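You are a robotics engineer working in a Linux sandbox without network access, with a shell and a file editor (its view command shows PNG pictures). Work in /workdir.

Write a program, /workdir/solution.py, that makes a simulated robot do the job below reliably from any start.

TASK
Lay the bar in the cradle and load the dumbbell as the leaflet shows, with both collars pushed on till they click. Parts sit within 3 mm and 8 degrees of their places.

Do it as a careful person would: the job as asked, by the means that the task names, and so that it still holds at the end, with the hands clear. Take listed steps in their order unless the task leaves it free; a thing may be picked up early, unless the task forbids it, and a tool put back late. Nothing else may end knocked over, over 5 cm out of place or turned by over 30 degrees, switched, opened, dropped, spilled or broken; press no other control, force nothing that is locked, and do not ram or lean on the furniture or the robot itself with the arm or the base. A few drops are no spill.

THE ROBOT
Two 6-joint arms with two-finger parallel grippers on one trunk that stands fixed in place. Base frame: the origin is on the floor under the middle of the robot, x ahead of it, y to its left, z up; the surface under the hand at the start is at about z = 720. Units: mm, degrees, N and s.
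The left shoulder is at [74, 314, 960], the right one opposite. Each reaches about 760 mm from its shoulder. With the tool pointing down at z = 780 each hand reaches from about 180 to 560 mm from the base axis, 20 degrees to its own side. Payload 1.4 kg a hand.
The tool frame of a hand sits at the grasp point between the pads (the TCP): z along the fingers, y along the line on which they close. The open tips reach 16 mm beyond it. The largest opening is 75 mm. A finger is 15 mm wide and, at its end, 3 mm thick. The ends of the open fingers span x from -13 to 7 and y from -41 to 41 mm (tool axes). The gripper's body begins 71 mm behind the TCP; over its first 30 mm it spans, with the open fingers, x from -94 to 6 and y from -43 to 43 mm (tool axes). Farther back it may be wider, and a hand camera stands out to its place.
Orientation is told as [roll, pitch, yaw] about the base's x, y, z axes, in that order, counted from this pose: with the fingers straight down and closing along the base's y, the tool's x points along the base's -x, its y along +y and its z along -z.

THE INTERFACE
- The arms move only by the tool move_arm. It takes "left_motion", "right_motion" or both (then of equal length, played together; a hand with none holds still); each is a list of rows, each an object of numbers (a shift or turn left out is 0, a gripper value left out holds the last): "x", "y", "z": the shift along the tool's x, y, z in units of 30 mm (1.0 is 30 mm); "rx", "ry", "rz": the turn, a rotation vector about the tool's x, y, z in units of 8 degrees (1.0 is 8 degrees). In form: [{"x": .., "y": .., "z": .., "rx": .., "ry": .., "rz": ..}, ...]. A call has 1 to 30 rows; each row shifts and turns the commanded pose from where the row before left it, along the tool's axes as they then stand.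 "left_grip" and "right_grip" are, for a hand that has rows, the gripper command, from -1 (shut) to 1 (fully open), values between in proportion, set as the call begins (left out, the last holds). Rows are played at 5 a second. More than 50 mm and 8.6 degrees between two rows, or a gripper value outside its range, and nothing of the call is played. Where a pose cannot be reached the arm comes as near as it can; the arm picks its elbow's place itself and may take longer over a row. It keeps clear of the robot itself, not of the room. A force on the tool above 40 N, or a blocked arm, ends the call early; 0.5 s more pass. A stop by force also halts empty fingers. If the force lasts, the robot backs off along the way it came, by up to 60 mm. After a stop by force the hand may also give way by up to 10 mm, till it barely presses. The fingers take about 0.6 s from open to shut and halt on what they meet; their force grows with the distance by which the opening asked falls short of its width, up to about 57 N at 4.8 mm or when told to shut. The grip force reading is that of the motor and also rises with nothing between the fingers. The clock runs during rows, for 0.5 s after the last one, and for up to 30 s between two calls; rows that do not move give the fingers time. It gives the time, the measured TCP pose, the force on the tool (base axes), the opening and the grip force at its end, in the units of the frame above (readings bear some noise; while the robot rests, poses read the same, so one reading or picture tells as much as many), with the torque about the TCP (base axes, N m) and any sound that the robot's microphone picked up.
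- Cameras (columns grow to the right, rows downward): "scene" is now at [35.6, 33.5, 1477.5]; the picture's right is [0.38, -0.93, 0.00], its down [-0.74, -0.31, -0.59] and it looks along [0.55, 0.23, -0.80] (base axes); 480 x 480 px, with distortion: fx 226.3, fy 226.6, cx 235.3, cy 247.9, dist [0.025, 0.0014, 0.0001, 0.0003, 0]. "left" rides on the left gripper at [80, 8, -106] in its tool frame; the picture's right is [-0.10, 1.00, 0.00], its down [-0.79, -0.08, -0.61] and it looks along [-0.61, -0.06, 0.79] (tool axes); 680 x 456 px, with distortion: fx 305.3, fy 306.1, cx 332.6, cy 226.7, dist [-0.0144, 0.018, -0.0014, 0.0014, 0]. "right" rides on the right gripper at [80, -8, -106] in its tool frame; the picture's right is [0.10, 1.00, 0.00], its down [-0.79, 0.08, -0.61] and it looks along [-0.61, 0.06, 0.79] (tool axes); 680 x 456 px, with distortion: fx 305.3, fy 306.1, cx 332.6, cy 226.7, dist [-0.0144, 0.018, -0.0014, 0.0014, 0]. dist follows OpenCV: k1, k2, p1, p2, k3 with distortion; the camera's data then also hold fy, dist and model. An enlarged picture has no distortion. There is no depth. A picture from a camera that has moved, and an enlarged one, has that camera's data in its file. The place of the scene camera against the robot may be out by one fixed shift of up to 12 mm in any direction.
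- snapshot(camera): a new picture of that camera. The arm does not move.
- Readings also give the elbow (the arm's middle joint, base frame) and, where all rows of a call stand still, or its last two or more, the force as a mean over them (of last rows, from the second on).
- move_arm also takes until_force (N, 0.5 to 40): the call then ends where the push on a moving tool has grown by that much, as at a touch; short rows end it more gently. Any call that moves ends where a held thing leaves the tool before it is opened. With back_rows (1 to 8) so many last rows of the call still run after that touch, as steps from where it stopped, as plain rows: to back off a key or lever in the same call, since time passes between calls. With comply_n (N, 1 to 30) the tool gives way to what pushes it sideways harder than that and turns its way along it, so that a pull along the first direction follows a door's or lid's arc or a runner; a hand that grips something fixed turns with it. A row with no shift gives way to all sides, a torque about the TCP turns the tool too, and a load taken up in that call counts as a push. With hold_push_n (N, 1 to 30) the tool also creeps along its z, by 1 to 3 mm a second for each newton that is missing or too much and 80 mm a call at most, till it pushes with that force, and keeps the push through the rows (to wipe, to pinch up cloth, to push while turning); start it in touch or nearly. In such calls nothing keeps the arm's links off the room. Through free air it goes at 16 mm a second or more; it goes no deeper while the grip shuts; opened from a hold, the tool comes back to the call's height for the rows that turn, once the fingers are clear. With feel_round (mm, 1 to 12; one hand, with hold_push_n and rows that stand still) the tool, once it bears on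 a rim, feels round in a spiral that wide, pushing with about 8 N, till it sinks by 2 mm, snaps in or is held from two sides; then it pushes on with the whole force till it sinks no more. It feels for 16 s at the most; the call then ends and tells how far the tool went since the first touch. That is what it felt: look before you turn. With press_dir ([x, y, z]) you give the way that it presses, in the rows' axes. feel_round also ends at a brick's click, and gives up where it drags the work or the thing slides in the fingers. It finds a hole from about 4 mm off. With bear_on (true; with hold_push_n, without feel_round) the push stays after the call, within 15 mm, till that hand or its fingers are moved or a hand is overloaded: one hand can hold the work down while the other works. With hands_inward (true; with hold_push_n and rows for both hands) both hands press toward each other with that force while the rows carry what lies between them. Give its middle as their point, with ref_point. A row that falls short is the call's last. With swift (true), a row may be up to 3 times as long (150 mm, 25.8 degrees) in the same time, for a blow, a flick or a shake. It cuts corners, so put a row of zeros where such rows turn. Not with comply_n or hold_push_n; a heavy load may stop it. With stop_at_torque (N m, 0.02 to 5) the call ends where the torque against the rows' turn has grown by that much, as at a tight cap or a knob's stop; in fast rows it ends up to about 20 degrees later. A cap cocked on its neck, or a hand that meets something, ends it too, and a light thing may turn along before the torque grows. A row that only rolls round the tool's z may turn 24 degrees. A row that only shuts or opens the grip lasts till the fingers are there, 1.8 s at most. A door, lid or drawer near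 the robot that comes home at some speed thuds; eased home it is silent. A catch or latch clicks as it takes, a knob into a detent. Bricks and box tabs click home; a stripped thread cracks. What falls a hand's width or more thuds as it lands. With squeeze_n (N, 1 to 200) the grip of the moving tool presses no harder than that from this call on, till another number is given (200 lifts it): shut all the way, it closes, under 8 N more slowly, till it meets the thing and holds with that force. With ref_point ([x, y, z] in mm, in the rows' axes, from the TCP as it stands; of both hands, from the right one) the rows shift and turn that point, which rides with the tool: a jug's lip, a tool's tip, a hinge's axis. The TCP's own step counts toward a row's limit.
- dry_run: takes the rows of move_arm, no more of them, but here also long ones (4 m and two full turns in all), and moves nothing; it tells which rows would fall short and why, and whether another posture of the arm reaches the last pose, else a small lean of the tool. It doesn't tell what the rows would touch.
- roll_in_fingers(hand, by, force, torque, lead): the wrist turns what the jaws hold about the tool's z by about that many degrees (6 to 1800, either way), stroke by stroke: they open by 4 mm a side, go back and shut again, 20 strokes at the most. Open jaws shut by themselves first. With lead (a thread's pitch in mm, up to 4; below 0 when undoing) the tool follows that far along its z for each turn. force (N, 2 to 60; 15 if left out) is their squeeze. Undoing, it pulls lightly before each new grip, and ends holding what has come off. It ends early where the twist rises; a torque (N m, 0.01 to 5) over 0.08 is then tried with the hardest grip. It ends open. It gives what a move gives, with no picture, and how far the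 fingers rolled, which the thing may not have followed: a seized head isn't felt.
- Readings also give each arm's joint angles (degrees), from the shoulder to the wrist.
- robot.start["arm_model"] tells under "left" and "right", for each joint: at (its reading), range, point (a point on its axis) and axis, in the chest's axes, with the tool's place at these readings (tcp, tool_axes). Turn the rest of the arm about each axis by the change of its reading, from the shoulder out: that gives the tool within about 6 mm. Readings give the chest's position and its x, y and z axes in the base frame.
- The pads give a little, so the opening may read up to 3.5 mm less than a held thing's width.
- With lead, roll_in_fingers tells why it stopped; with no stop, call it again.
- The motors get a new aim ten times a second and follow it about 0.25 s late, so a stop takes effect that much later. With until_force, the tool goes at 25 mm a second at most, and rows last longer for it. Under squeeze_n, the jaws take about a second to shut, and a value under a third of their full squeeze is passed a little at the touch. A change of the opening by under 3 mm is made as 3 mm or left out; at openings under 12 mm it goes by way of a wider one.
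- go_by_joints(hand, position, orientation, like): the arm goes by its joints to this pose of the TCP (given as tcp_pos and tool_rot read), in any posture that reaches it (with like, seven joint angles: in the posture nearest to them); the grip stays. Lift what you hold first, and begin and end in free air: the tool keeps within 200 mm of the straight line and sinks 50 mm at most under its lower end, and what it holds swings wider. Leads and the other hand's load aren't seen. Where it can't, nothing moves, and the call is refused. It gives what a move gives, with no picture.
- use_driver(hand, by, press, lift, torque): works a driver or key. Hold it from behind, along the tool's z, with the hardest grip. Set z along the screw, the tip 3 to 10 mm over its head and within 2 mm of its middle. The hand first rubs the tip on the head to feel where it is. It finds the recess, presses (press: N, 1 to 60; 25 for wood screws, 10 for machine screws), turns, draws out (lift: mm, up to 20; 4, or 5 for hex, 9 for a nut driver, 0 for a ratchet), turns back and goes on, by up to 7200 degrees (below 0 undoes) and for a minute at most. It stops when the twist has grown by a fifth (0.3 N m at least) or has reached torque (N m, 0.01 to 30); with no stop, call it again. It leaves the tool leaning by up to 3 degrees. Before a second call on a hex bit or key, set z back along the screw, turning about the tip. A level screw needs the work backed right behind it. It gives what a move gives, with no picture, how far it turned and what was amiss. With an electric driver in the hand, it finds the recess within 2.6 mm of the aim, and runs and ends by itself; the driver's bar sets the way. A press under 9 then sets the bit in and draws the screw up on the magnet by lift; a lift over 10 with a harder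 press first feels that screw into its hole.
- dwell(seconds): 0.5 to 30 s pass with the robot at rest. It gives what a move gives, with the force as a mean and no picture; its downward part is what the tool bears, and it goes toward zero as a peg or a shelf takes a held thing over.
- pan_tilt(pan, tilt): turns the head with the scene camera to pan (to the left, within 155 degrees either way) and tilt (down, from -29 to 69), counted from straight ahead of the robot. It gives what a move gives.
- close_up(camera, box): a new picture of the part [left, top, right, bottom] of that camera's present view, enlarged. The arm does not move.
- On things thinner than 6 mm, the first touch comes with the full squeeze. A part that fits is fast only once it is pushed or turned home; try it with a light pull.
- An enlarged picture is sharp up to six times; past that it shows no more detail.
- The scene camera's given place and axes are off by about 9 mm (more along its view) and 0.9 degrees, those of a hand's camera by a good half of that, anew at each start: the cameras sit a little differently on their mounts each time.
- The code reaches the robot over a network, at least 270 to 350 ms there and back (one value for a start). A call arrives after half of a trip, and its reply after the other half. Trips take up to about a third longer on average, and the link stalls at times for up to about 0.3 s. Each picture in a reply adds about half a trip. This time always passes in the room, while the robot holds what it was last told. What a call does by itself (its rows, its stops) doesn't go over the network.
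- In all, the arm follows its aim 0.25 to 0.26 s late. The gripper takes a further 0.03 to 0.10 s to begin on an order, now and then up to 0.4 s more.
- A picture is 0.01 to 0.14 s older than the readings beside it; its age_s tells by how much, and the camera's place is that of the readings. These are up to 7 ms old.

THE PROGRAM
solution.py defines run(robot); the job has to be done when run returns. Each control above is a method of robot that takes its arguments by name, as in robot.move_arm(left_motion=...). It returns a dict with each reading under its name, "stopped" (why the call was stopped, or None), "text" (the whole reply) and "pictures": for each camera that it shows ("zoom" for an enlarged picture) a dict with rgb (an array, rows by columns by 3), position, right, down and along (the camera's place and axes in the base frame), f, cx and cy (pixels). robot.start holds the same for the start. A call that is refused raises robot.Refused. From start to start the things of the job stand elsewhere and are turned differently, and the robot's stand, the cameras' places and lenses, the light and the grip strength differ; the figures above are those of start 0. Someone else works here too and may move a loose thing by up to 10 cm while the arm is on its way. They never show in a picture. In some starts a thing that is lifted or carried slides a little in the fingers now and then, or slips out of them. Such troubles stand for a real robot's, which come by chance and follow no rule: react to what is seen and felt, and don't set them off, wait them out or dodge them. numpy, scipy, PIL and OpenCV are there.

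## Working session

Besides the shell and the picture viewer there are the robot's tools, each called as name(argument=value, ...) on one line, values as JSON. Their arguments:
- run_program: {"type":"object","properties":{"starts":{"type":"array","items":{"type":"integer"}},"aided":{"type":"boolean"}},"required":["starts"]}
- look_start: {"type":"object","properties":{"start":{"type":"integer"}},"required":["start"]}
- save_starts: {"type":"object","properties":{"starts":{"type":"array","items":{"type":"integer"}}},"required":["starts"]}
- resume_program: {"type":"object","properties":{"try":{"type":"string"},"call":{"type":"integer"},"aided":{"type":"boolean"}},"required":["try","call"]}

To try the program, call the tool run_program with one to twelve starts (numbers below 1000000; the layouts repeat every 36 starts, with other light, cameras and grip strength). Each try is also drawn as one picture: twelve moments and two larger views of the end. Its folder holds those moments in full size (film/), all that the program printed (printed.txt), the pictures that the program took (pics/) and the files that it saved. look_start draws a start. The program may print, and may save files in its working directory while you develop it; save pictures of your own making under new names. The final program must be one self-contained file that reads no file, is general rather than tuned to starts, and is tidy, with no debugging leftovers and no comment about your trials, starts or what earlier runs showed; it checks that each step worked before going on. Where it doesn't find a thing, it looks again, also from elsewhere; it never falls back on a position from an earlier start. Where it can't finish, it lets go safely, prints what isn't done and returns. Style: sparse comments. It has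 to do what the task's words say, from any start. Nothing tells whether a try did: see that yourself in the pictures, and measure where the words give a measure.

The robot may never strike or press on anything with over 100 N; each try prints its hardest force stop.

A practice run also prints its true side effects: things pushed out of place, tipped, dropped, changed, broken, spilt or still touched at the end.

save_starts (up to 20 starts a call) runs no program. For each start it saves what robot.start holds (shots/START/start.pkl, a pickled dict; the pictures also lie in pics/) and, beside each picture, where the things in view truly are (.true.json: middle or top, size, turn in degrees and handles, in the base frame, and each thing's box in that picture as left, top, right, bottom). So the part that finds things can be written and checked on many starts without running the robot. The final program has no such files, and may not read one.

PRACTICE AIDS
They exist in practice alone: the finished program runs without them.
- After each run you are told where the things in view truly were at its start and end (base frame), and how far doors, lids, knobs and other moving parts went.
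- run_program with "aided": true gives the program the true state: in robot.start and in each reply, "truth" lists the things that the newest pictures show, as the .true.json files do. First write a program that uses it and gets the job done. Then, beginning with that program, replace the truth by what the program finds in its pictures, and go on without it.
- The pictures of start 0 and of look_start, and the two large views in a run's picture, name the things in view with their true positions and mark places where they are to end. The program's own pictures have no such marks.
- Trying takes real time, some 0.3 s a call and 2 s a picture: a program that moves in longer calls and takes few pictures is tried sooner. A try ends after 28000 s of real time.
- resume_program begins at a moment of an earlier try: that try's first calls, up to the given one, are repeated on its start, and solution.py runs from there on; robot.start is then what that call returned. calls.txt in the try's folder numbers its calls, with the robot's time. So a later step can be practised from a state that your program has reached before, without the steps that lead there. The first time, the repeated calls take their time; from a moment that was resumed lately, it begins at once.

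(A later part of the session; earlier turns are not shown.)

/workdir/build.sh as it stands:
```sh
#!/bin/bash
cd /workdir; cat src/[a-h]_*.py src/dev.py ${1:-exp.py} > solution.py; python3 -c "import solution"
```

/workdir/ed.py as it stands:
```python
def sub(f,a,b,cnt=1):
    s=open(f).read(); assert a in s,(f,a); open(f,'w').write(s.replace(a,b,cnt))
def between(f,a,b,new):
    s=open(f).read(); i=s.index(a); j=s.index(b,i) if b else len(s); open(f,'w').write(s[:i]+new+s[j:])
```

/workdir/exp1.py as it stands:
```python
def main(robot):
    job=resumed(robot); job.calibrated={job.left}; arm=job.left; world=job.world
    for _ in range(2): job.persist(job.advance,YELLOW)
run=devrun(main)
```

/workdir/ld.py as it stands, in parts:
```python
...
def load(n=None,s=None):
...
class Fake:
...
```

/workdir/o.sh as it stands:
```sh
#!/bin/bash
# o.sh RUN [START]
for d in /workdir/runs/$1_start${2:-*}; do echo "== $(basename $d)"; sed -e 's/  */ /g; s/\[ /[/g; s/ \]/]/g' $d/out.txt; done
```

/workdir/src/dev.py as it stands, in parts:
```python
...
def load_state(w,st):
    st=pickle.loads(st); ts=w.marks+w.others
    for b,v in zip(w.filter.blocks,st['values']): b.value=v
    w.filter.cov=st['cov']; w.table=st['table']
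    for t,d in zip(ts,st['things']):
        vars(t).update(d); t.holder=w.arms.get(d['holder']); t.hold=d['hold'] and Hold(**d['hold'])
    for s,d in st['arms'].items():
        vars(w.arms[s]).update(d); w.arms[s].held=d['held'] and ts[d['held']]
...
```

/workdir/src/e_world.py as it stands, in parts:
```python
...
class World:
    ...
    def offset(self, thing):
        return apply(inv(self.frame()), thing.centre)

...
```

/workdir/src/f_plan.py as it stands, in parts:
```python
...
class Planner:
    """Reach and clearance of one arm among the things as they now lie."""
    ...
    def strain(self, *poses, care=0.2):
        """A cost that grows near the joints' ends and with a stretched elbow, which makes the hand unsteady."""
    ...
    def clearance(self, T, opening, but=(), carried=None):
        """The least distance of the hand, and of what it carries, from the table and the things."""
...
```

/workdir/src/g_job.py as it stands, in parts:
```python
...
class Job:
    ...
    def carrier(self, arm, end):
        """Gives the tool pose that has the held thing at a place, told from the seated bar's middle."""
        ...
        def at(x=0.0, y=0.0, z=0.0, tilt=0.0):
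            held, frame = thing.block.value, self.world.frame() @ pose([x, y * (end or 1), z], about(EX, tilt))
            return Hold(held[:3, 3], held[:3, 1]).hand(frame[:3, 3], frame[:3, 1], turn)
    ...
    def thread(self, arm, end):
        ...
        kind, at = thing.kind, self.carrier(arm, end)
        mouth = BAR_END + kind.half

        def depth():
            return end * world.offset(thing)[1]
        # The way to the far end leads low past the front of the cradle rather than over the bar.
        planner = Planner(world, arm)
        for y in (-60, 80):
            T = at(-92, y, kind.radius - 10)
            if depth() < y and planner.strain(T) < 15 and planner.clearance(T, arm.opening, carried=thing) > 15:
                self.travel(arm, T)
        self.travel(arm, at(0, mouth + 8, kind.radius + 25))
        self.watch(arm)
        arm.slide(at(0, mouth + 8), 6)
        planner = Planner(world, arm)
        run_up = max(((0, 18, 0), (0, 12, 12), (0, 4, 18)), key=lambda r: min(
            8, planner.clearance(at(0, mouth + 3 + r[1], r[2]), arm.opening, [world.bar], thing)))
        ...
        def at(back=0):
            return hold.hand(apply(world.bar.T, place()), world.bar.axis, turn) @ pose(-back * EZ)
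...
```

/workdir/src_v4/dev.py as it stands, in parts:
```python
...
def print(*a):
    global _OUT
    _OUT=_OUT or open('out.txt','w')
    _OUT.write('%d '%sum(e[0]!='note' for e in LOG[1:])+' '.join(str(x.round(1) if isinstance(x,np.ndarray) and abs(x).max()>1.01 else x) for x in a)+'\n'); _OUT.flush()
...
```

```bash
cd /workdir && ./o.sh 035 84 | cut -c1-220
```

```text
== 035_start84
0 plan left 1 0
0 left lean 25 0.0
1 TROUBLE 'the left arm stopped in row 13 (left hand): the held thing left the tool; the commanded pose is now the measured one')
7 spot yellow plate False [1. -16.7 140.3] [0.26 0.96 -0.01] False
7 plan left -1 2
15 yellow plate opening 10.8
17 left lean 40 0.8
24 try [0.4 -127.8 1.3] [-0. -109.7 -0.4]
25 push 0.5 [0.7 -92.5 -0.2]
29 yellow plate [0.1 -93.5 -1.]
34 press left 1.6 [3.9 -76.6 1.9] -0.4 
45 located yellow plate [-206.5 -595.5 -21.1] [-0.58 0.82 0.] True
45 plan right 1 203
53 spot yellow plate False [-208.1 -570.2 -20.7] [-0.62 0.79 -0.01] False
53 TROUBLE 'the yellow plate is not where it was')
64 spot yellow plate False [-206.9 -571.5 -20.7] [-0.62 0.79 -0.01] False
66 spot yellow plate False [-206.7 -571.2 -20.7] [-0.62 0.79 -0.01] False
68 spot yellow plate False [-206.9 -571. -20.7] [-0.62 0.79 -0.01] False
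70 spot yellow plate False [-205.8 -571.5 -20.8] [-0.62 0.79 -0.01] False
72 spot yellow plate False [-206.3 -571.3 -20.9] [-0.62 0.79 -0.01] False
74 spot yellow plate False [-207.1 -570.9 -20.7] [-0.62 0.79 -0.01] False
77 spot yellow plate False [-90.9 -231.9 -24.] [0.69 -0.4 0.6] False
79 spot yellow plate False [-91.2 -231.7 -23.9] [0.69 -0.4 0.6] False
81 spot yellow plate False [-91.4 -231.6 -23.9] [0.69 -0.4 0.6] False
83 spot yellow plate False [-91.6 -231.5 -23.8] [0.69 -0.4 0.6] False
83 TROUBLE 'the yellow plate is not found')
93 spot yellow plate False [-91.5 -231.5 -23.8] [0.69 -0.4 0.6] False
95 spot yellow plate False [-91.6 -231.6 -23.8] [0.69 -0.4 0.6] False
97 spot yellow plate False [-91.6 -231.5 -23.8] [0.69 -0.4 0.6] False
99 spot yellow plate False [-91.5 -231.6 -23.8] [0.69 -0.4 0.6] False
101 spot yellow plate False [-91.5 -231.6 -23.9] [0.69 -0.4 0.6] False
103 spot yellow plate False [-91.5 -231.6 -23.8] [0.69 -0.4 0.6] False
106 spot yellow plate False [-87.8 -229. -21.6] [0.69 -0.41 0.59] False
108 spot yellow plate False [-87.9 -228.9 -21.5] [0.69 -0.41 0.59] False
110 spot yellow plate False [-87.9 -228.9 -21.5] [0.69 -0.41 0.59] False
112 spot yellow plate False [-88. -228.8 -21.5] [0.69 -0.41 0.59] False
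112 TROUBLE 'the yellow plate is not found')
122 spot yellow plate False [-88. -228.9 -21.5] [0.69 -0.41 0.59] False
124 spot yellow plate False [-87.9 -228.9 -21.5] [0.69 -0.41 0.59] False
126 spot yellow plate False [-87.9 -228.9 -21.5] [0.69 -0.41 0.59] False
128 spot yellow plate False [-87.9 -228.9 -21.5] [0.69 -0.41 0.59] False
130 spot yellow plate False [-87.9 -228.9 -21.5] [0.69 -0.41 0.59] False
132 spot yellow plate False [-87.9 -228.9 -21.5] [0.69 -0.41 0.59] False
135 spot yellow plate False [-87.9 -228.9 -21.5] [0.69 -0.41 0.59] False
137 spot yellow plate False [-88. -228.8 -21.4] [0.69 -0.41 0.59] False
139 spot yellow plate False [-88. -228.8 -21.4] [0.69 -0.41 0.59] False
141 spot yellow plate False [-88. -228.8 -21.4] [0.69 -0.41 0.59] False
141 TROUBLE 'the yellow plate is not found')
151 spot yellow plate False [-88. -228.8 -21.4] [0.69 -0.41 0.59] False
153 spot yellow plate False [-88. -228.8 -21.4] [0.69 -0.41 0.59] False
155 spot yellow plate False [-88. -228.8 -21.4] [0.69 -0.41 0.59] False
157 spot yellow plate False [-88. -228.8 -21.4] [0.69 -0.41 0.59] False
159 spot yellow plate False [-88. -228.8 -21.4] [0.69 -0.41 0.59] False
161 spot yellow plate False [-88. -228.8 -21.4] [0.69 -0.41 0.59] False
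164 spot yellow plate True [-108.5 -273.6 -34.6] [0.74 -0.43 0.52] False
164 plan left 1 14
168 spot yellow plate False [-108.9 -273.3 -34.5] [0.74 -0.43 0.52] False
168 TROUBLE 'the yellow plate is not where it was')
180 spot yellow plate False [-108.8 -273.6 -34.5] [0.74 -0.43 0.52] False
182 spot yellow plate False [-108.8 -273.7 -34.6] [0.74 -0.43 0.52] False
184 spot yellow plate False [-108.7 -273.7 -34.6] [0.74 -0.43 0.52] False
186 spot yellow plate False [-108.4 -273.9 -34.6] [0.74 -0.43 0.52] False
188 spot yellow plate False [-108.2 -273.9 -34.6] [0.74 -0.43 0.52] False
190 spot yellow plate False [-108.3 -273.8 -34.6] [0.74 -0.43 0.52] False
193 spot yellow plate False [-87.7 -227.9 -25.9] [0.68 -0.4 0.61] False
195 spot yellow plate True [-212.7 -526.9 -20.3] [-0.75 0.66 -0.01] True
195 plan right 1 200
197 spot yellow plate False [-212.7 -526.9 -20.3] [-0.75 0.66 -0.01] False
197 TROUBLE 'the yellow plate is not where it was')
198 Trouble('the yellow plate is not where it was') [('persist', 1737), ('advance', 1703), ('mount', 1688), ('pick', 1442), ('seize', 1419), ('find', 1387)]
```

View /workdir/runs/035_start84/film.png

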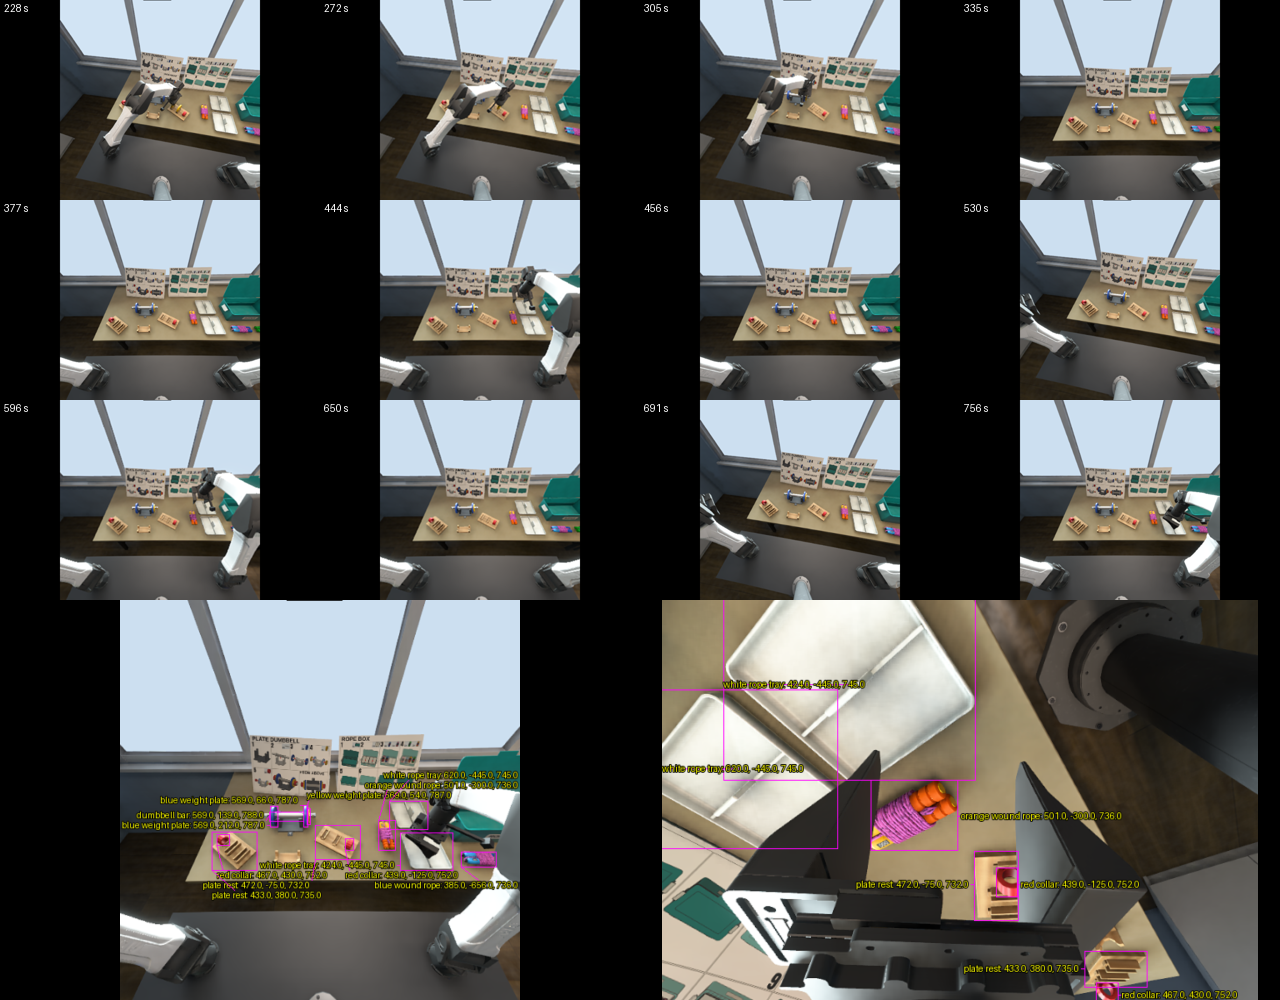

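```bash
cd /workdir && ./o.sh 034 84 | cut -c1-220; python3 show.py 034 84 0 3 f;  python3 show.py 035 84 0 3 f; cat t21.py
```

```text
== 034_start84
0 plan left 1 0
0 left lean 25 0.0
1 TROUBLE 'the left arm stopped in row 13 (left hand): the held thing left the tool; the commanded pose is now the measured one')
6 AttributeError("'NoneType' object has no attribute 'centre'") [('persist', 1741), ('recover', 1730), ('hover', 1333), ('dropping', 1872), ('offset', 868)]
1 STOP stopped in row 13 (left hand): the held thing left the tool; the commanded pose is now the measured one
1 ['heard: thud']
1 l 22 to [548. 269. 879.] err [  -0.4 -145.1   78.3] [ 16.7   2.8 -21.8  16.5   0.4   1.6]
3 l 1 to [548. 123. 958.] err [ 0.   0.7 -0. ] [-0.1 -0.   0.1 -0.  -0.  -0.1]
1 STOP stopped in row 13 (left hand): the held thing left the tool; the commanded pose is now the measured one
1 ['heard: thud']
1 l 22 to [548. 269. 879.] err [   0.4 -144.8   76.9] [ 16.7   2.9 -21.6  16.1   0.5   1.5]
2 ['heard: thud, thud']
3 l 1 to [549. 124. 957.] err [-0.2  1.1  0.1] [-0.1 -0.  -0.   0.2 -0.  -0.1]
from t10 import *
class Stop(Exception): pass
for s in range(36):
    w=truthworld(s); j=S.Job(w.robot); j.world=w; j.left,j.right=j.arms=list(w.arms.values()); j.active=j.left; t0=time.time()
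    for t in w.marks: t.in_slot=bool(t.slot); t.mark_slot()
    out=[]
    def use(a): j.active=a
    def pick(a,t,e):
        c,h,R=S.Planner(w,a).grasp(t,e); t.hold=h; a.held=t; t.in_slot=False; t.known=False
        c2,R2=S.Planner(w,a).placement(t.kind,h,e) if h else (np.inf,0)
        out.append(f'{t.name[:2]}{"0+-"[e]}{a.side[0]}{c:.0f}/{c2:.0f}')
    def lay(a): a.held=None; w.bar.put(w.frame(),S.spread(1,1),w.cradle.rates()); w.bar.end=0
    def thread(a,e): t=a.held; a.held=None; j.hang(t,e,S.seat(t.kind)+3,1)
    def stop(*a): raise Stop
    j.use,j.pick,j.lay_bar,j.thread,j.travel,j.seize=use,pick,lay,thread,stop,stop
    j.mount(S.BAR)
    for e in (1,-1):
        try: j.make_room(e)
        except Stop as x: L=x.__traceback__.tb_next.tb_frame.f_locals; out.append(f'ROOM{e}{L["shift"][:2].round()} {L["room"](0):.0f}>{L["room"](L["shift"]):.0f}{j.active.side[0]}')
    for k in (S.BLUE,S.BLUE,S.YELLOW,S.YELLOW,S.COLLAR,S.COLLAR):
        t=j.mount(k)
        if k is not S.BLUE:
            try: j.press(t)
            except Stop as x: out[-1]+=f'p{j.active.side[0]}{x.__traceback__.tb_next.tb_frame.f_locals["cost"]:.0f}'
            except S.Trouble: out[-1]+='pNONE'
    print(s,*out,round(time.time()-t0),flush=True)
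```

```bash
cd /workdir && cat > st.py <<'E'
from ld import *; import solution as S
def state(run,start,n):
    log,pics=load(run,start); st=[e[2]['state'] for e in log if e[0]=='note' and e[1]=='state' and e[2]['n']==n][0]
    r=Fake(log)
    for c,p in r.start['pictures'].items():
        if not os.path.exists(p['file']): p['rgb']=np.zeros((480,480,3) if c=='scene' else (456,680,3),np.uint8)
    j=S.Job(r); S.load_state(j.world,st); return j,log,pics
E
cat > t28.py <<'E'
from st import *
j,log,pics=state(33,84,93); w=j.world; a=j.left; t=a.held; at=j.carrier(a,1); p=S.Planner(w,a)
print(w.offset(t), [(x.name,w.offset(x).round()) for x in w.things])
for x in (-80,-92,-110,-130):
  for z in (15,27,40,55):
    print(x,z,[(round(p.strain(at(x,y,z))),round(p.clearance(at(x,y,z),a.opening,carried=t))) for y in (-150,-60,0,80,150)])
E
python3 t28.py; cat t10.py
```

```text
[ -61.96 -164.95   23.45] [('cradle', array([  2.,   0., -67.])), ('blue plate', array([ 1., 73., -1.])), ('blue plate', array([  1., -73.,  -1.])), ('yellow plate', array([ -92., -216.,  -21.])), ('yellow plate', array([ -62., -165.,   23.])), ('collar', array([-127., -265.,  -36.])), ('collar', array([-107.,  287.,  -34.])), ('bar', array([0., 0., 0.])), ('bar rest', array([-181.,   -3.,  -67.])), ('leaflet', array([200.,  26., -67.])), ('slot', array([-140.,  241.,   -9.])), ('slot', array([-175.,  192.,   -9.])), ('slot', array([ -92., -216.,  -21.])), ('slot', array([ -62., -165.,  -21.])), ('slot', array([-127., -265.,  -36.])), ('slot', array([-107.,  287.,  -34.]))]
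-80 15 [(0, 21), (0, 2), (0, 30), (0, -2), (0, 41)]
-80 27 [(0, 33), (0, 4), (0, 34), (0, 1), (0, 44)]
-80 40 [(0, 42), (0, 8), (0, 37), (0, 6), (0, 49)]
-80 55 [(0, 46), (0, 14), (0, 37), (0, 14), (0, 55)]
-92 15 [(0, 21), (0, 10), (0, 34), (0, 10), (0, 34)]
-92 27 [(0, 33), (0, 13), (0, 37), (0, 12), (0, 38)]
-92 40 [(0, 40), (0, 17), (0, 37), (0, 17), (0, 45)]
-92 55 [(0, 44), (0, 24), (0, 37), (0, 24), (0, 56)]
-110 15 [(0, 21), (0, 21), (0, 33), (0, 24), (0, 26)]
-110 27 [(0, 33), (0, 28), (0, 33), (0, 30), (0, 33)]
-110 40 [(0, 39), (0, 34), (0, 38), (0, 33), (0, 41)]
-110 55 [(0, 43), (0, 40), (0, 49), (0, 39), (0, 56)]
-130 15 [(0, 26), (0, 14), (0, 33), (0, 24), (0, 19)]
-130 27 [(0, 34), (0, 24), (0, 33), (0, 25), (0, 28)]
-130 40 [(0, 39), (0, 37), (0, 37), (0, 60), (0, 41)]
-130 55 [(0, 44), (0, 52), (0, 51), (0, 83), (0, 55)]
import sys,time; from ld import *; import solution as S
def truthworld(s):
    st=pickle.load(open(f'shots/{s}/start.pkl','rb')); r=Fake([(0,0,st)]); w=S.World(r)
    tr=json.load(open(f'shots/{s}/pics/000_scene.true.json'))['things']
    Z=w.filter.rows(); C=S.spread(1,1)
    def put(t,x,yaw,z=None): t.put(S.pose([*x['centre'][:2],z or x['centre'][2]],S.about(S.EZ,yaw)),C,Z)
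    for k,n in ((S.BLUE,'blue weight'),(S.YELLOW,'yellow weight'),(S.COLLAR,'red collar')):
        for t,x in zip(w.parts[k],sorted([x for x in tr if n in x['name']],key=lambda x:-x['centre'][1])): put(t,x,x['yaw'])
    x=[x for x in tr if x['name']=='dumbbell bar'][0]; put(w.bar,x,x['yaw']+90)
    x=[x for x in tr if x['name']=='bar rest'][0]; put(w.bar_rest,x,x['yaw']+90,720)
    c=np.round((np.array(x['centre'][:2])-[0,40])/50)*50+[170,40]
    c={24:(620,140),33:(570,240),35:(620,90)}.get(s,c)
    put(w.cradle,{'centre':c},0,720)
    return w
if __name__=='__main__':
  for s in range(36):
    w=truthworld(s); t0=time.time(); P={k[0]:S.Planner(w,a) for k,a in w.arms.items()}
    pass
    B,Y,C=[w.parts[k] for k in (S.BLUE,S.YELLOW,S.COLLAR)]
    out=[]
    for a,t,e in (('l',w.bar,0),('l',B[1],-1),('l',B[0],1),('l',Y[0],1),('r',Y[1],-1),('l',C[0],1),('r',C[1],-1)):
        t.known=True
        p=S.Planner(w,P[a].arm); c,h,sg,ro=p.grasp(t,e); t.known=False
        out.append((f'{c:4.1f}' + (f' {h.at.round()} {h.along} {ro}' if t.kind is S.BAR else f' {h.at[0]:.0f}')) if h else '     -      ')
    print(s,w.cradle.centre[:2],' '.join(out),round(time.time()-t0,1))
```

```bash
cd /workdir && python3 - <<'E'
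from ed import *
sub('src/g_job.py',"T = at(-92, y, kind.radius - 10)","T = at(-110, y, kind.radius - 8)")
E
python3 resume.py 033 84 93 exp1.py
```

```text
(no output)
```

resume_program(try="033_start84", call=92, aided=true)

```text
start 84: the program ran to its end; ended at 580 s after 130 calls; force stops 0; side effects: none; picture: runs/036_start84/film.png
truly, at the start (base frame, mm): dumbbell bar middle [452.0, 124.0, 746.0], turned -7.0 degrees; blue weight plate middle [429.0, 381.0, 778.0], turned -36.0 degrees; yellow weight plate middle [506.0, -25.0, 767.0], turned 149.0 degrees; blue weight plate middle [394.0, 333.0, 778.0], turned -36.0 degrees; yellow weight plate middle [475.0, -77.0, 767.0], turned 149.0 degrees; red collar middle [466.0, 429.0, 752.0], turned -36.0 degrees; red collar middle [439.0, -125.0, 752.0], turned -31.0 degrees; bar rest middle [387.0, 138.0, 737.0], turned -89.0 degrees; white rope tray middle [424.0, -445.0, 745.0], turned -90.0 degrees; blue wound rope middle [385.0, -656.0, 736.0], turned -2.0 degrees; plate rest middle [472.0, -75.0, 732.0], turned -121.0 degrees; plate rest middle [433.0, 379.0, 735.0], turned -126.0 degrees; orange wound rope middle [501.0, -300.0, 736.0], turned -92.0 degrees
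truly, at the end (base frame, mm): dumbbell bar middle [569.0, 140.0, 788.0], turned -90.0 degrees; blue weight plate middle [569.0, 214.0, 787.0], turned 0.0 degrees; yellow weight plate middle [569.0, 226.0, 787.0], turned 0.0 degrees; blue weight plate middle [569.0, 67.0, 787.0], turned 0.0 degrees; yellow weight plate middle [569.0, 55.0, 787.0], turned 0.0 degrees; red collar middle [439.0, -126.0, 752.0], turned -31.0 degrees; plate rest middle [472.0, -75.0, 732.0], turned -121.0 degrees; bar rest middle [387.0, 138.0, 737.0], turned -89.0 degrees; leaflet middle [861.0, 153.0, 853.0], turned -97.0 degrees; plate rest middle [433.0, 380.0, 735.0], turned -126.0 degrees; blue wound rope middle [385.0, -656.0, 736.0], turned -2.0 degrees; white rope tray middle [424.0, -445.0, 745.0], turned -90.0 degrees; orange wound rope middle [501.0, -300.0, 736.0], turned -92.0 degrees; green wound rope middle [382.0, -847.0, 736.0], turned 177.0 degrees
```

```bash
cd /workdir && ./o.sh 036 84 | cut -c1-220
```

```text
== 036_start84
0 plan left 1 0
0 left lean 25 0.0
1 TROUBLE 'the left arm stopped in row 7 (left hand): the held thing left the tool; the commanded pose is now the measured one')
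7 spot yellow plate True [-91.8 -66. -62.7] [0.01 0.03 1.] False
7 plan left 1 269
27 yellow plate opening 27.2
39 yellow plate opening 10.8
59 yellow plate opening 10.8
66 left lean 25 0.0
84 try [1. 127.3 1.8] [-1.4 111.1 0.5]
85 push 0.5 [-0.4 93.5 0.5]
89 yellow plate [-0.3 94.3 -0.6]
94 press left 0.1 [1.7 78.2 0.5] -0.2 
97 plan left -1 2
107 yellow plate opening 10.8
109 left lean 40 0.8
117 try [0.3 -127.4 0.9] [1. -110.5 -0.8]
118 push 0.5 [1.7 -92.9 -0.7]
122 yellow plate [0.4 -94.5 -1.]
127 press left 1.8 [0.4 -75.7 0.2] -0.4 
```

View /workdir/runs/036_start84/film.png

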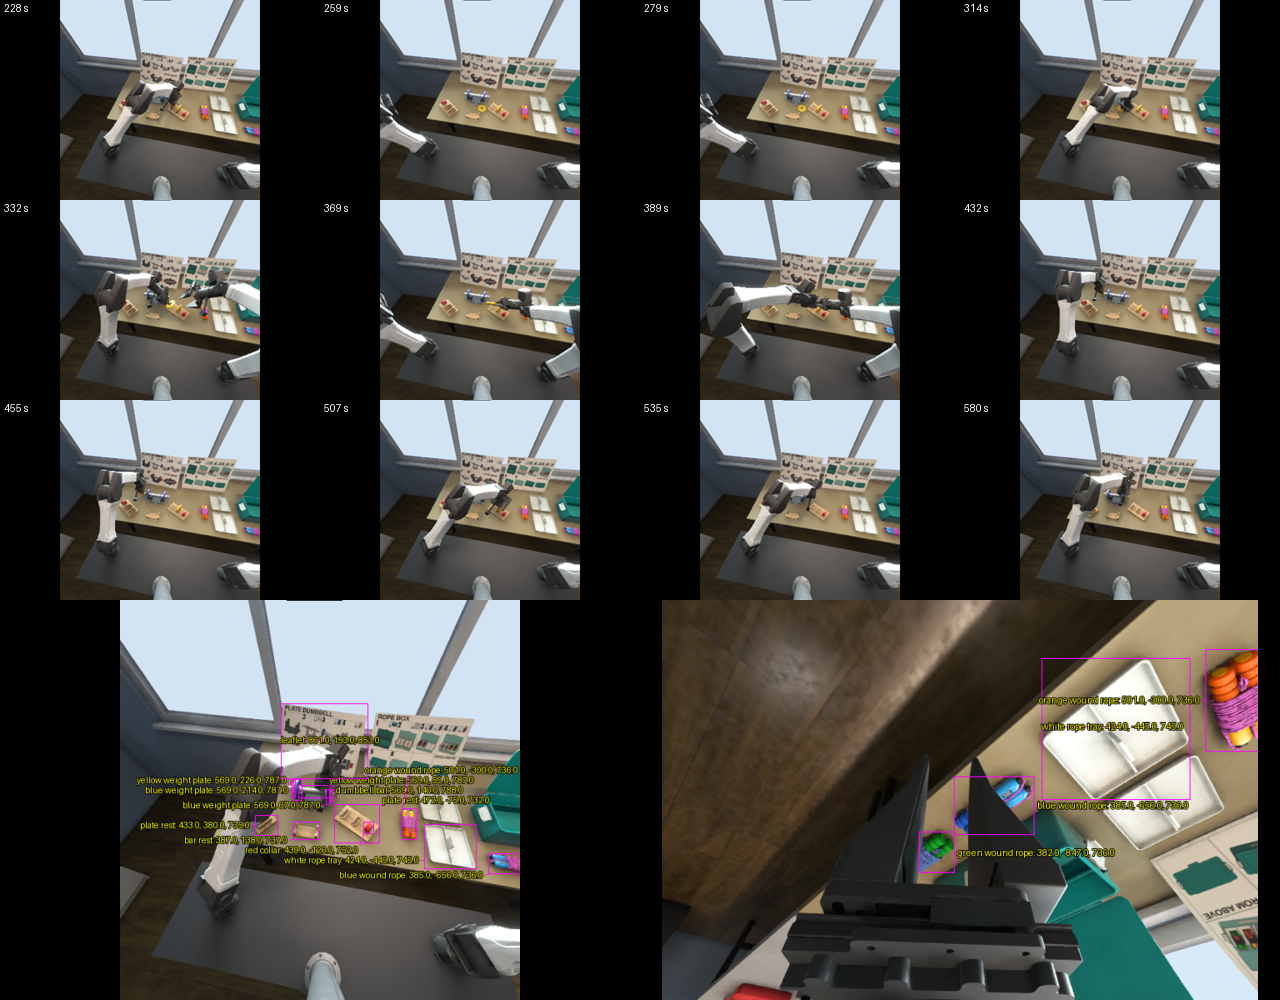

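```bash
cd /workdir && cat exp.py && ./build.sh && cp -r src src_v5
```

```text
print=debug
run=devrun(run)
```

run_program(starts=[76,92,93,94,97,98,99,100,102,103,104,105], aided=true)

```text
start 76: the program ran to its end; ended at 703 s after 260 calls; force stops 0; side effects: none; picture: runs/037_start76/film.png
truly, at the start (base frame, mm): dumbbell bar middle [534.0, 206.0, 741.0], turned 103.0 degrees; blue weight plate middle [460.0, 435.0, 778.0], turned 8.0 degrees; yellow weight plate middle [520.0, 7.0, 767.0], turned -168.0 degrees; blue weight plate middle [468.0, 376.0, 778.0], turned 8.0 degrees; yellow weight plate middle [532.0, -51.0, 767.0], turned -168.0 degrees; red collar middle [453.0, 495.0, 752.0], turned 8.0 degrees; red collar middle [539.0, -111.0, 752.0], turned 12.0 degrees; plate rest middle [529.0, -52.0, 732.0], turned -78.0 degrees; plate rest middle [464.0, 436.0, 735.0], turned -82.0 degrees; orange wound rope middle [552.0, -250.0, 736.0], turned -92.0 degrees; white rope tray middle [475.0, -395.0, 745.0], turned -90.0 degrees; bar rest middle [449.0, 190.0, 737.0], turned -90.0 degrees
truly, at the end (base frame, mm): dumbbell bar middle [619.0, 190.0, 788.0], turned 90.0 degrees; blue weight plate middle [619.0, 263.0, 787.0], turned 0.0 degrees; yellow weight plate middle [619.0, 275.0, 787.0], turned -180.0 degrees; blue weight plate middle [620.0, 117.0, 787.0], turned 0.0 degrees; yellow weight plate middle [620.0, 104.0, 787.0], turned -180.0 degrees; red collar middle [619.0, 292.0, 788.0], turned 0.0 degrees; red collar middle [620.0, 87.0, 788.0], turned 0.0 degrees; blue wound rope middle [435.0, -606.0, 736.0], turned -2.0 degrees; plate rest middle [463.0, 436.0, 735.0], turned -82.0 degrees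; white rope tray middle [475.0, -395.0, 745.0], turned -90.0 degrees

start 92: the program ran to its end; ended at 612 s after 238 calls; force stops 0; side effects: none; picture: runs/037_start92/film.png
truly, at the start (base frame, mm): dumbbell bar middle [415.0, 231.0, 741.0], turned -97.0 degrees; blue weight plate middle [302.0, 457.0, 778.0], turned 10.0 degrees; yellow weight plate middle [349.0, 2.0, 767.0], turned -144.0 degrees; blue weight plate middle [312.0, 398.0, 778.0], turned 10.0 degrees; yellow weight plate middle [384.0, -47.0, 767.0], turned -144.0 degrees; red collar middle [294.0, 517.0, 752.0], turned 10.0 degrees; red collar middle [415.0, -99.0, 752.0], turned 36.0 degrees; white rope tray middle [324.0, -395.0, 745.0], turned -90.0 degrees; plate rest middle [306.0, 458.0, 735.0], turned -80.0 degrees; blue wound rope middle [285.0, -606.0, 736.0], turned -2.0 degrees; orange wound rope middle [401.0, -250.0, 736.0], turned -92.0 degrees; white rope tray middle [520.0, -395.0, 745.0], turned -90.0 degrees; bar rest middle [300.0, 190.0, 737.0], turned -90.0 degrees; green wound rope middle [282.0, -797.0, 736.0], turned 177.0 degrees
truly, at the end (base frame, mm): dumbbell bar middle [469.0, 191.0, 788.0], turned 90.0 degrees; blue weight plate middle [469.0, 264.0, 787.0], turned 0.0 degrees; yellow weight plate middle [469.0, 276.0, 787.0], turned 0.0 degrees; blue weight plate middle [469.0, 118.0, 787.0], turned 0.0 degrees; yellow weight plate middle [469.0, 105.0, 787.0], turned 0.0 degrees; red collar middle [469.0, 294.0, 788.0], turned 0.0 degrees; red collar middle [469.0, 88.0, 788.0], turned 0.0 degrees; blue wound rope middle [285.0, -606.0, 736.0], turned -2.0 degrees; plate rest middle [305.0, 459.0, 735.0], turned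 -80.0 degrees; white rope tray middle [324.0, -395.0, 745.0], turned -90.0 degrees; green wound rope middle [282.0, -797.0, 736.0], turned 177.0 degrees

start 93: the program ran to its end; ended at 741 s after 273 calls; force stops 0; side effects: none; picture: runs/037_start93/film.png
truly, at the start (base frame, mm): dumbbell bar middle [445.0, -33.0, 741.0], turned -175.0 degrees; blue weight plate middle [504.0, 304.0, 778.0], turned -10.0 degrees; yellow weight plate middle [534.0, -114.0, 767.0], turned -169.0 degrees; blue weight plate middle [494.0, 244.0, 778.0], turned -10.0 degrees; yellow weight plate middle [546.0, -173.0, 767.0], turned -169.0 degrees; red collar middle [516.0, 362.0, 752.0], turned -10.0 degrees; red collar middle [552.0, -233.0, 752.0], turned 11.0 degrees; orange wound rope middle [501.0, -350.0, 736.0], turned -92.0 degrees; plate rest middle [542.0, -174.0, 732.0], turned -79.0 degrees; white rope tray middle [424.0, -495.0, 745.0], turned -90.0 degrees; plate rest middle [508.0, 303.0, 735.0], turned -100.0 degrees; bar rest middle [400.0, 90.0, 737.0], turned -90.0 degrees
truly, at the end (base frame, mm): dumbbell bar middle [569.0, 89.0, 788.0], turned 90.0 degrees; blue weight plate middle [569.0, 162.0, 787.0], turned 0.0 degrees; yellow weight plate middle [569.0, 175.0, 787.0], turned -180.0 degrees; blue weight plate middle [570.0, 16.0, 787.0], turned 0.0 degrees; yellow weight plate middle [570.0, 4.0, 787.0], turned 0.0 degrees; red collar middle [569.0, 192.0, 788.0], turned 0.0 degrees; red collar middle [570.0, -13.0, 788.0], turned 0.0 degrees; white rope tray middle [424.0, -495.0, 745.0], turned -90.0 degrees; blue wound rope middle [385.0, -706.0, 736.0], turned -2.0 degrees

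start 94: the program ran to its end; ended at 622 s after 236 calls; force stops 0; side effects: none; picture: runs/037_start94/film.png
truly, at the start (base frame, mm): dumbbell bar middle [444.0, 228.0, 741.0], turned 62.0 degrees; blue weight plate middle [381.0, 434.0, 778.0], turned -4.0 degrees; yellow weight plate middle [345.0, 7.0, 767.0], turned -152.0 degrees; blue weight plate middle [377.0, 374.0, 778.0], turned -4.0 degrees; yellow weight plate middle [374.0, -46.0, 767.0], turned -152.0 degrees; red collar middle [387.0, 494.0, 752.0], turned -4.0 degrees; red collar middle [397.0, -101.0, 752.0], turned 28.0 degrees; plate rest middle [371.0, -47.0, 732.0], turned -62.0 degrees; plate rest middle [385.0, 434.0, 735.0], turned -94.0 degrees; orange wound rope middle [451.0, -250.0, 736.0], turned -92.0 degrees; bar rest middle [350.0, 190.0, 737.0], turned -90.0 degrees; white rope tray middle [374.0, -395.0, 745.0], turned -90.0 degrees
truly, at the end (base frame, mm): dumbbell bar middle [519.0, 190.0, 788.0], turned 90.0 degrees; blue weight plate middle [519.0, 264.0, 787.0], turned 0.0 degrees; yellow weight plate middle [519.0, 276.0, 787.0], turned 0.0 degrees; blue weight plate middle [519.0, 117.0, 787.0], turned 0.0 degrees; yellow weight plate middle [519.0, 105.0, 787.0], turned 0.0 degrees; red collar middle [519.0, 293.0, 788.0], turned 0.0 degrees; red collar middle [519.0, 88.0, 788.0], turned 0.0 degrees; blue wound rope middle [335.0, -606.0, 736.0], turned -2.0 degrees; plate rest middle [385.0, 435.0, 735.0], turned -94.0 degrees; white rope tray middle [374.0, -395.0, 745.0], turned -90.0 degrees; green wound rope middle [332.0, -797.0, 736.0], turned 177.0 degrees

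start 97: the program ran to its end; ended at 568 s after 219 calls; force stops 0; side effects: none; picture: runs/037_start97/film.png
truly, at the start (base frame, mm): dumbbell bar middle [278.0, 299.0, 741.0], turned 88.0 degrees; blue weight plate middle [422.0, 446.0, 778.0], turned -20.0 degrees; yellow weight plate middle [402.0, 12.0, 767.0], turned 178.0 degrees; blue weight plate middle [401.0, 390.0, 778.0], turned -20.0 degrees; yellow weight plate middle [400.0, -48.0, 767.0], turned 178.0 degrees; red collar middle [444.0, 502.0, 752.0], turned -20.0 degrees; red collar middle [392.0, -108.0, 752.0], turned -2.0 degrees; white rope tray middle [374.0, -345.0, 745.0], turned -90.0 degrees; blue wound rope middle [335.0, -556.0, 736.0], turned -2.0 degrees; plate rest middle [426.0, 445.0, 735.0], turned -110.0 degrees; orange wound rope middle [451.0, -200.0, 736.0], turned -92.0 degrees; bar rest middle [350.0, 240.0, 737.0], turned -90.0 degrees; white rope tray middle [570.0, -345.0, 745.0], turned -90.0 degrees; green wound rope middle [332.0, -747.0, 736.0], turned 177.0 degrees
truly, at the end (base frame, mm): dumbbell bar middle [519.0, 240.0, 788.0], turned -90.0 degrees; blue weight plate middle [519.0, 313.0, 787.0], turned 0.0 degrees; yellow weight plate middle [519.0, 325.0, 787.0], turned 0.0 degrees; blue weight plate middle [519.0, 167.0, 787.0], turned 0.0 degrees; yellow weight plate middle [519.0, 154.0, 787.0], turned 0.0 degrees; red collar middle [519.0, 342.0, 788.0], turned 0.0 degrees; red collar middle [519.0, 137.0, 788.0], turned 0.0 degrees; blue wound rope middle [335.0, -556.0, 736.0], turned -2.0 degrees; green wound rope middle [332.0, -747.0, 736.0], turned 177.0 degrees; white rope tray middle [374.0, -345.0, 745.0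], turned -90.0 degrees; plate rest middle [426.0, 445.0, 735.0], turned -110.0 degrees; bar rest middle [350.0, 240.0, 737.0], turned -90.0 degrees

start 98: the program ran to its end; ended at 718 s after 271 calls; force stops 0; side effects: none; picture: runs/037_start98/film.png
truly, at the start (base frame, mm): dumbbell bar middle [467.0, 340.0, 741.0], turned -8.0 degrees; blue weight plate middle [452.0, 493.0, 778.0], turned 27.0 degrees; yellow weight plate middle [509.0, 64.0, 767.0], turned -156.0 degrees; blue weight plate middle [479.0, 439.0, 778.0], turned 27.0 degrees; yellow weight plate middle [534.0, 10.0, 767.0], turned -156.0 degrees; red collar middle [427.0, 547.0, 752.0], turned 27.0 degrees; red collar middle [553.0, -48.0, 752.0], turned 24.0 degrees; white rope tray middle [425.0, -345.0, 745.0], turned -90.0 degrees; blue wound rope middle [385.0, -556.0, 736.0], turned -2.0 degrees; plate rest middle [456.0, 495.0, 735.0], turned -63.0 degrees; orange wound rope middle [502.0, -200.0, 736.0], turned -92.0 degrees; bar rest middle [399.0, 240.0, 737.0], turned -90.0 degrees; white rope tray middle [620.0, -345.0, 745.0], turned -90.0 degrees; green wound rope middle [383.0, -747.0, 736.0], turned 177.0 degrees
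truly, at the end (base frame, mm): dumbbell bar middle [569.0, 241.0, 788.0], turned -90.0 degrees; blue weight plate middle [569.0, 314.0, 787.0], turned 0.0 degrees; yellow weight plate middle [569.0, 326.0, 787.0], turned 180.0 degrees; blue weight plate middle [569.0, 168.0, 787.0], turned 0.0 degrees; yellow weight plate middle [569.0, 155.0, 787.0], turned 180.0 degrees; red collar middle [570.0, 344.0, 788.0], turned 0.0 degrees; red collar middle [569.0, 138.0, 788.0], turned 0.0 degrees; blue wound rope middle [385.0, -556.0, 736.0], turned -2.0 degrees; green wound rope middle [383.0, -747.0, 736.0], turned 177.0 degrees; plate rest middle [456.0, 495.0, 735.0], turned -63.0 degrees; white rope tray middle [425.0, -345.0, 745.0], turned -90.0 degrees

start 99: the program ran to its end; ended at 677 s after 261 calls; force stops 0; side effects: none; picture: runs/037_start99/film.png
truly, at the start (base frame, mm): dumbbell bar middle [413.0, 56.0, 742.0], turned 96.0 degrees; blue weight plate middle [459.0, 298.0, 778.0], turned 34.0 degrees; yellow weight plate middle [409.0, -87.0, 767.0], turned 179.0 degrees; blue weight plate middle [493.0, 249.0, 778.0], turned 34.0 degrees; yellow weight plate middle [408.0, -147.0, 767.0], turned 179.0 degrees; red collar middle [428.0, 349.0, 752.0], turned 34.0 degrees; red collar middle [401.0, -206.0, 752.0], turned -1.0 degrees; plate rest middle [404.0, -147.0, 732.0], turned -91.0 degrees; orange wound rope middle [451.0, -350.0, 736.0], turned -92.0 degrees; plate rest middle [463.0, 301.0, 735.0], turned -56.0 degrees; white rope tray middle [374.0, -495.0, 745.0], turned -90.0 degrees; white rope tray middle [570.0, -495.0, 745.0], turned -90.0 degrees; bar rest middle [350.0, 90.0, 737.0], turned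 -90.0 degrees
truly, at the end (base frame, mm): dumbbell bar middle [519.0, 91.0, 788.0], turned 90.0 degrees; blue weight plate middle [519.0, 164.0, 787.0], turned 0.0 degrees; yellow weight plate middle [519.0, 176.0, 787.0], turned -180.0 degrees; blue weight plate middle [519.0, 18.0, 787.0], turned 0.0 degrees; yellow weight plate middle [519.0, 5.0, 787.0], turned 179.0 degrees; red collar middle [519.0, 193.0, 788.0], turned 0.0 degrees; red collar middle [519.0, -12.0, 788.0], turned 0.0 degrees; white rope tray middle [374.0, -495.0, 745.0], turned -90.0 degrees; blue wound rope middle [335.0, -706.0, 736.0], turned -2.0 degrees; orange wound rope middle [451.0, -350.0, 736.0], turned -92.0 degrees

start 100: the program ran to its end; ended at 614 s after 233 calls; force stops 0; side effects: none; picture: runs/037_start100/film.png
truly, at the start (base frame, mm): dumbbell bar middle [435.0, 173.0, 749.0], turned 179.0 degrees; blue weight plate middle [362.0, 442.0, 778.0], turned -26.0 degrees; yellow weight plate middle [399.0, -15.0, 767.0], turned -163.0 degrees; blue weight plate middle [335.0, 388.0, 778.0], turned -26.0 degrees; yellow weight plate middle [417.0, -73.0, 767.0], turned -163.0 degrees; red collar middle [390.0, 495.0, 752.0], turned -26.0 degrees; red collar middle [429.0, -132.0, 752.0], turned 17.0 degrees; plate rest middle [414.0, -74.0, 732.0], turned -73.0 degrees; bar rest middle [350.0, 190.0, 737.0], turned -90.0 degrees; orange wound rope middle [451.0, -250.0, 736.0], turned -92.0 degrees; white rope tray middle [374.0, -395.0, 745.0], turned -90.0 degrees; plate rest middle [365.0, 440.0, 735.0], turned -116.0 degrees
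truly, at the end (base frame, mm): dumbbell bar middle [519.0, 190.0, 788.0], turned 90.0 degrees; blue weight plate middle [520.0, 263.0, 787.0], turned 0.0 degrees; yellow weight plate middle [519.0, 275.0, 787.0], turned 0.0 degrees; blue weight plate middle [519.0, 117.0, 787.0], turned 0.0 degrees; yellow weight plate middle [519.0, 104.0, 787.0], turned 180.0 degrees; red collar middle [519.0, 292.0, 788.0], turned 0.0 degrees; red collar middle [519.0, 87.0, 788.0], turned 0.0 degrees; blue wound rope middle [335.0, -606.0, 736.0], turned -2.0 degrees; plate rest middle [365.0, 441.0, 735.0], turned -116.0 degrees; white rope tray middle [374.0, -395.0, 745.0], turned -90.0 degrees; green wound rope middle [332.0, -797.0, 736.0], turned 177.0 degrees

start 102: the program ran to its end; ended at 745 s after 285 calls; force stops 0; side effects: none; picture: runs/037_start102/film.png
truly, at the start (base frame, mm): dumbbell bar middle [330.0, 105.0, 741.0], turned 88.0 degrees; blue weight plate middle [493.0, 341.0, 778.0], turned 23.0 degrees; yellow weight plate middle [428.0, -55.0, 767.0], turned 169.0 degrees; blue weight plate middle [517.0, 285.0, 778.0], turned 23.0 degrees; yellow weight plate middle [416.0, -114.0, 767.0], turned 169.0 degrees; red collar middle [472.0, 397.0, 752.0], turned 23.0 degrees; red collar middle [399.0, -172.0, 752.0], turned -11.0 degrees; bar rest middle [399.0, 140.0, 737.0], turned -90.0 degrees; plate rest middle [413.0, -114.0, 732.0], turned -101.0 degrees; orange wound rope middle [502.0, -300.0, 736.0], turned -92.0 degrees; plate rest middle [497.0, 342.0, 735.0], turned -67.0 degrees; white rope tray middle [425.0, -445.0, 745.0], turned -90.0 degrees
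truly, at the end (base frame, mm): dumbbell bar middle [570.0, 141.0, 788.0], turned 90.0 degrees; blue weight plate middle [570.0, 214.0, 787.0], turned 0.0 degrees; yellow weight plate middle [570.0, 226.0, 787.0], turned 180.0 degrees; blue weight plate middle [569.0, 68.0, 787.0], turned 0.0 degrees; yellow weight plate middle [570.0, 55.0, 787.0], turned 0.0 degrees; red collar middle [570.0, 243.0, 788.0], turned 0.0 degrees; red collar middle [569.0, 38.0, 788.0], turned 0.0 degrees; blue wound rope middle [385.0, -656.0, 736.0], turned -2.0 degrees; white rope tray middle [425.0, -445.0, 745.0], turned -90.0 degrees

start 103: the program ran to its end; ended at 672 s after 249 calls; force stops 0; side effects: none; picture: runs/037_start103/film.png
truly, at the start (base frame, mm): dumbbell bar middle [352.0, 130.0, 741.0], turned -108.0 degrees; blue weight plate middle [430.0, 441.0, 778.0], turned -23.0 degrees; yellow weight plate middle [412.0, -53.0, 767.0], turned 178.0 degrees; blue weight plate middle [406.0, 386.0, 778.0], turned -23.0 degrees; yellow weight plate middle [410.0, -113.0, 767.0], turned 178.0 degrees; red collar middle [456.0, 495.0, 752.0], turned -23.0 degrees; red collar middle [402.0, -173.0, 752.0], turned -2.0 degrees; plate rest middle [434.0, 439.0, 735.0], turned -114.0 degrees; plate rest middle [406.0, -113.0, 732.0], turned -92.0 degrees; orange wound rope middle [402.0, -250.0, 736.0], turned -92.0 degrees; bar rest middle [299.0, 190.0, 737.0], turned -90.0 degrees; white rope tray middle [325.0, -395.0, 745.0], turned -90.0 degrees
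truly, at the end (base frame, mm): dumbbell bar middle [469.0, 190.0, 788.0], turned -90.0 degrees; blue weight plate middle [469.0, 263.0, 787.0], turned 0.0 degrees; yellow weight plate middle [469.0, 275.0, 787.0], turned 0.0 degrees; blue weight plate middle [470.0, 117.0, 787.0], turned 0.0 degrees; yellow weight plate middle [470.0, 104.0, 787.0], turned 180.0 degrees; red collar middle [469.0, 293.0, 788.0], turned 0.0 degrees; red collar middle [470.0, 87.0, 788.0], turned 0.0 degrees; blue wound rope middle [285.0, -606.0, 736.0], turned -2.0 degrees; white rope tray middle [325.0, -395.0, 745.0], turned -90.0 degrees; green wound rope middle [283.0, -797.0, 736.0], turned 177.0 degrees; plate rest middle [434.0, 439.0, 735.0], turned -113.0 degrees

start 104: the program ran to its end; ended at 739 s after 292 calls; force stops 0; side effects: none; picture: runs/037_start104/film.png
truly, at the start (base frame, mm): dumbbell bar middle [422.0, 204.0, 741.0], turned 7.0 degrees; blue weight plate middle [477.0, 349.0, 778.0], turned -1.0 degrees; yellow weight plate middle [457.0, -107.0, 767.0], turned 145.0 degrees; blue weight plate middle [476.0, 289.0, 778.0], turned -1.0 degrees; yellow weight plate middle [423.0, -157.0, 767.0], turned 145.0 degrees; red collar middle [480.0, 409.0, 752.0], turned -1.0 degrees; red collar middle [384.0, -202.0, 752.0], turned -35.0 degrees; plate rest middle [420.0, -155.0, 732.0], turned -125.0 degrees; bar rest middle [350.0, 90.0, 737.0], turned -90.0 degrees; orange wound rope middle [451.0, -350.0, 736.0], turned -92.0 degrees; plate rest middle [481.0, 349.0, 735.0], turned -91.0 degrees; white rope tray middle [374.0, -495.0, 745.0], turned -90.0 degrees
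truly, at the end (base frame, mm): dumbbell bar middle [519.0, 89.0, 788.0], turned -90.0 degrees; blue weight plate middle [519.0, 162.0, 787.0], turned 0.0 degrees; yellow weight plate middle [519.0, 175.0, 787.0], turned -180.0 degrees; blue weight plate middle [520.0, 16.0, 787.0], turned 0.0 degrees; yellow weight plate middle [520.0, 4.0, 787.0], turned 0.0 degrees; red collar middle [519.0, 192.0, 788.0], turned 0.0 degrees; red collar middle [520.0, -13.0, 788.0], turned -180.0 degrees; white rope tray middle [374.0, -495.0, 745.0], turned -90.0 degrees; blue wound rope middle [335.0, -706.0, 736.0], turned -2.0 degrees; orange wound rope middle [451.0, -350.0, 736.0], turned -92.0 degrees

start 105: the program ran to its end; ended at 574 s after 223 calls; force stops 0; side effects: none; picture: runs/037_start105/film.png
truly, at the start (base frame, mm): dumbbell bar middle [426.0, 235.0, 752.0], turned -108.0 degrees; blue weight plate middle [478.0, 512.0, 778.0], turned -13.0 degrees; yellow weight plate middle [412.0, 20.0, 767.0], turned 165.0 degrees; blue weight plate middle [465.0, 453.0, 778.0], turned -13.0 degrees; yellow weight plate middle [397.0, -38.0, 767.0], turned 165.0 degrees; red collar middle [493.0, 570.0, 752.0], turned -13.0 degrees; red collar middle [376.0, -94.0, 752.0], turned -15.0 degrees; plate rest middle [394.0, -37.0, 732.0], turned -105.0 degrees; bar rest middle [426.0, 235.0, 737.0], turned -108.0 degrees; orange wound rope middle [502.0, -200.0, 736.0], turned -92.0 degrees; white rope tray middle [425.0, -345.0, 745.0], turned -90.0 degrees; plate rest middle [482.0, 511.0, 735.0], turned -103.0 degrees
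truly, at the end (base frame, mm): dumbbell bar middle [569.0, 239.0, 788.0], turned 90.0 degrees; blue weight plate middle [569.0, 312.0, 787.0], turned 0.0 degrees; yellow weight plate middle [569.0, 325.0, 787.0], turned 0.0 degrees; blue weight plate middle [569.0, 166.0, 787.0], turned 0.0 degrees; yellow weight plate middle [569.0, 154.0, 787.0], turned 0.0 degrees; red collar middle [569.0, 342.0, 788.0], turned 0.0 degrees; red collar middle [570.0, 136.0, 788.0], turned 0.0 degrees; blue wound rope middle [385.0, -556.0, 736.0], turned -2.0 degrees; green wound rope middle [383.0, -747.0, 736.0], turned 177.0 degrees; white rope tray middle [425.0, -345.0, 745.0], turned -90.0 degrees; plate rest middle [483.0, 512.0, 735.0], turned -103.0 degrees
```

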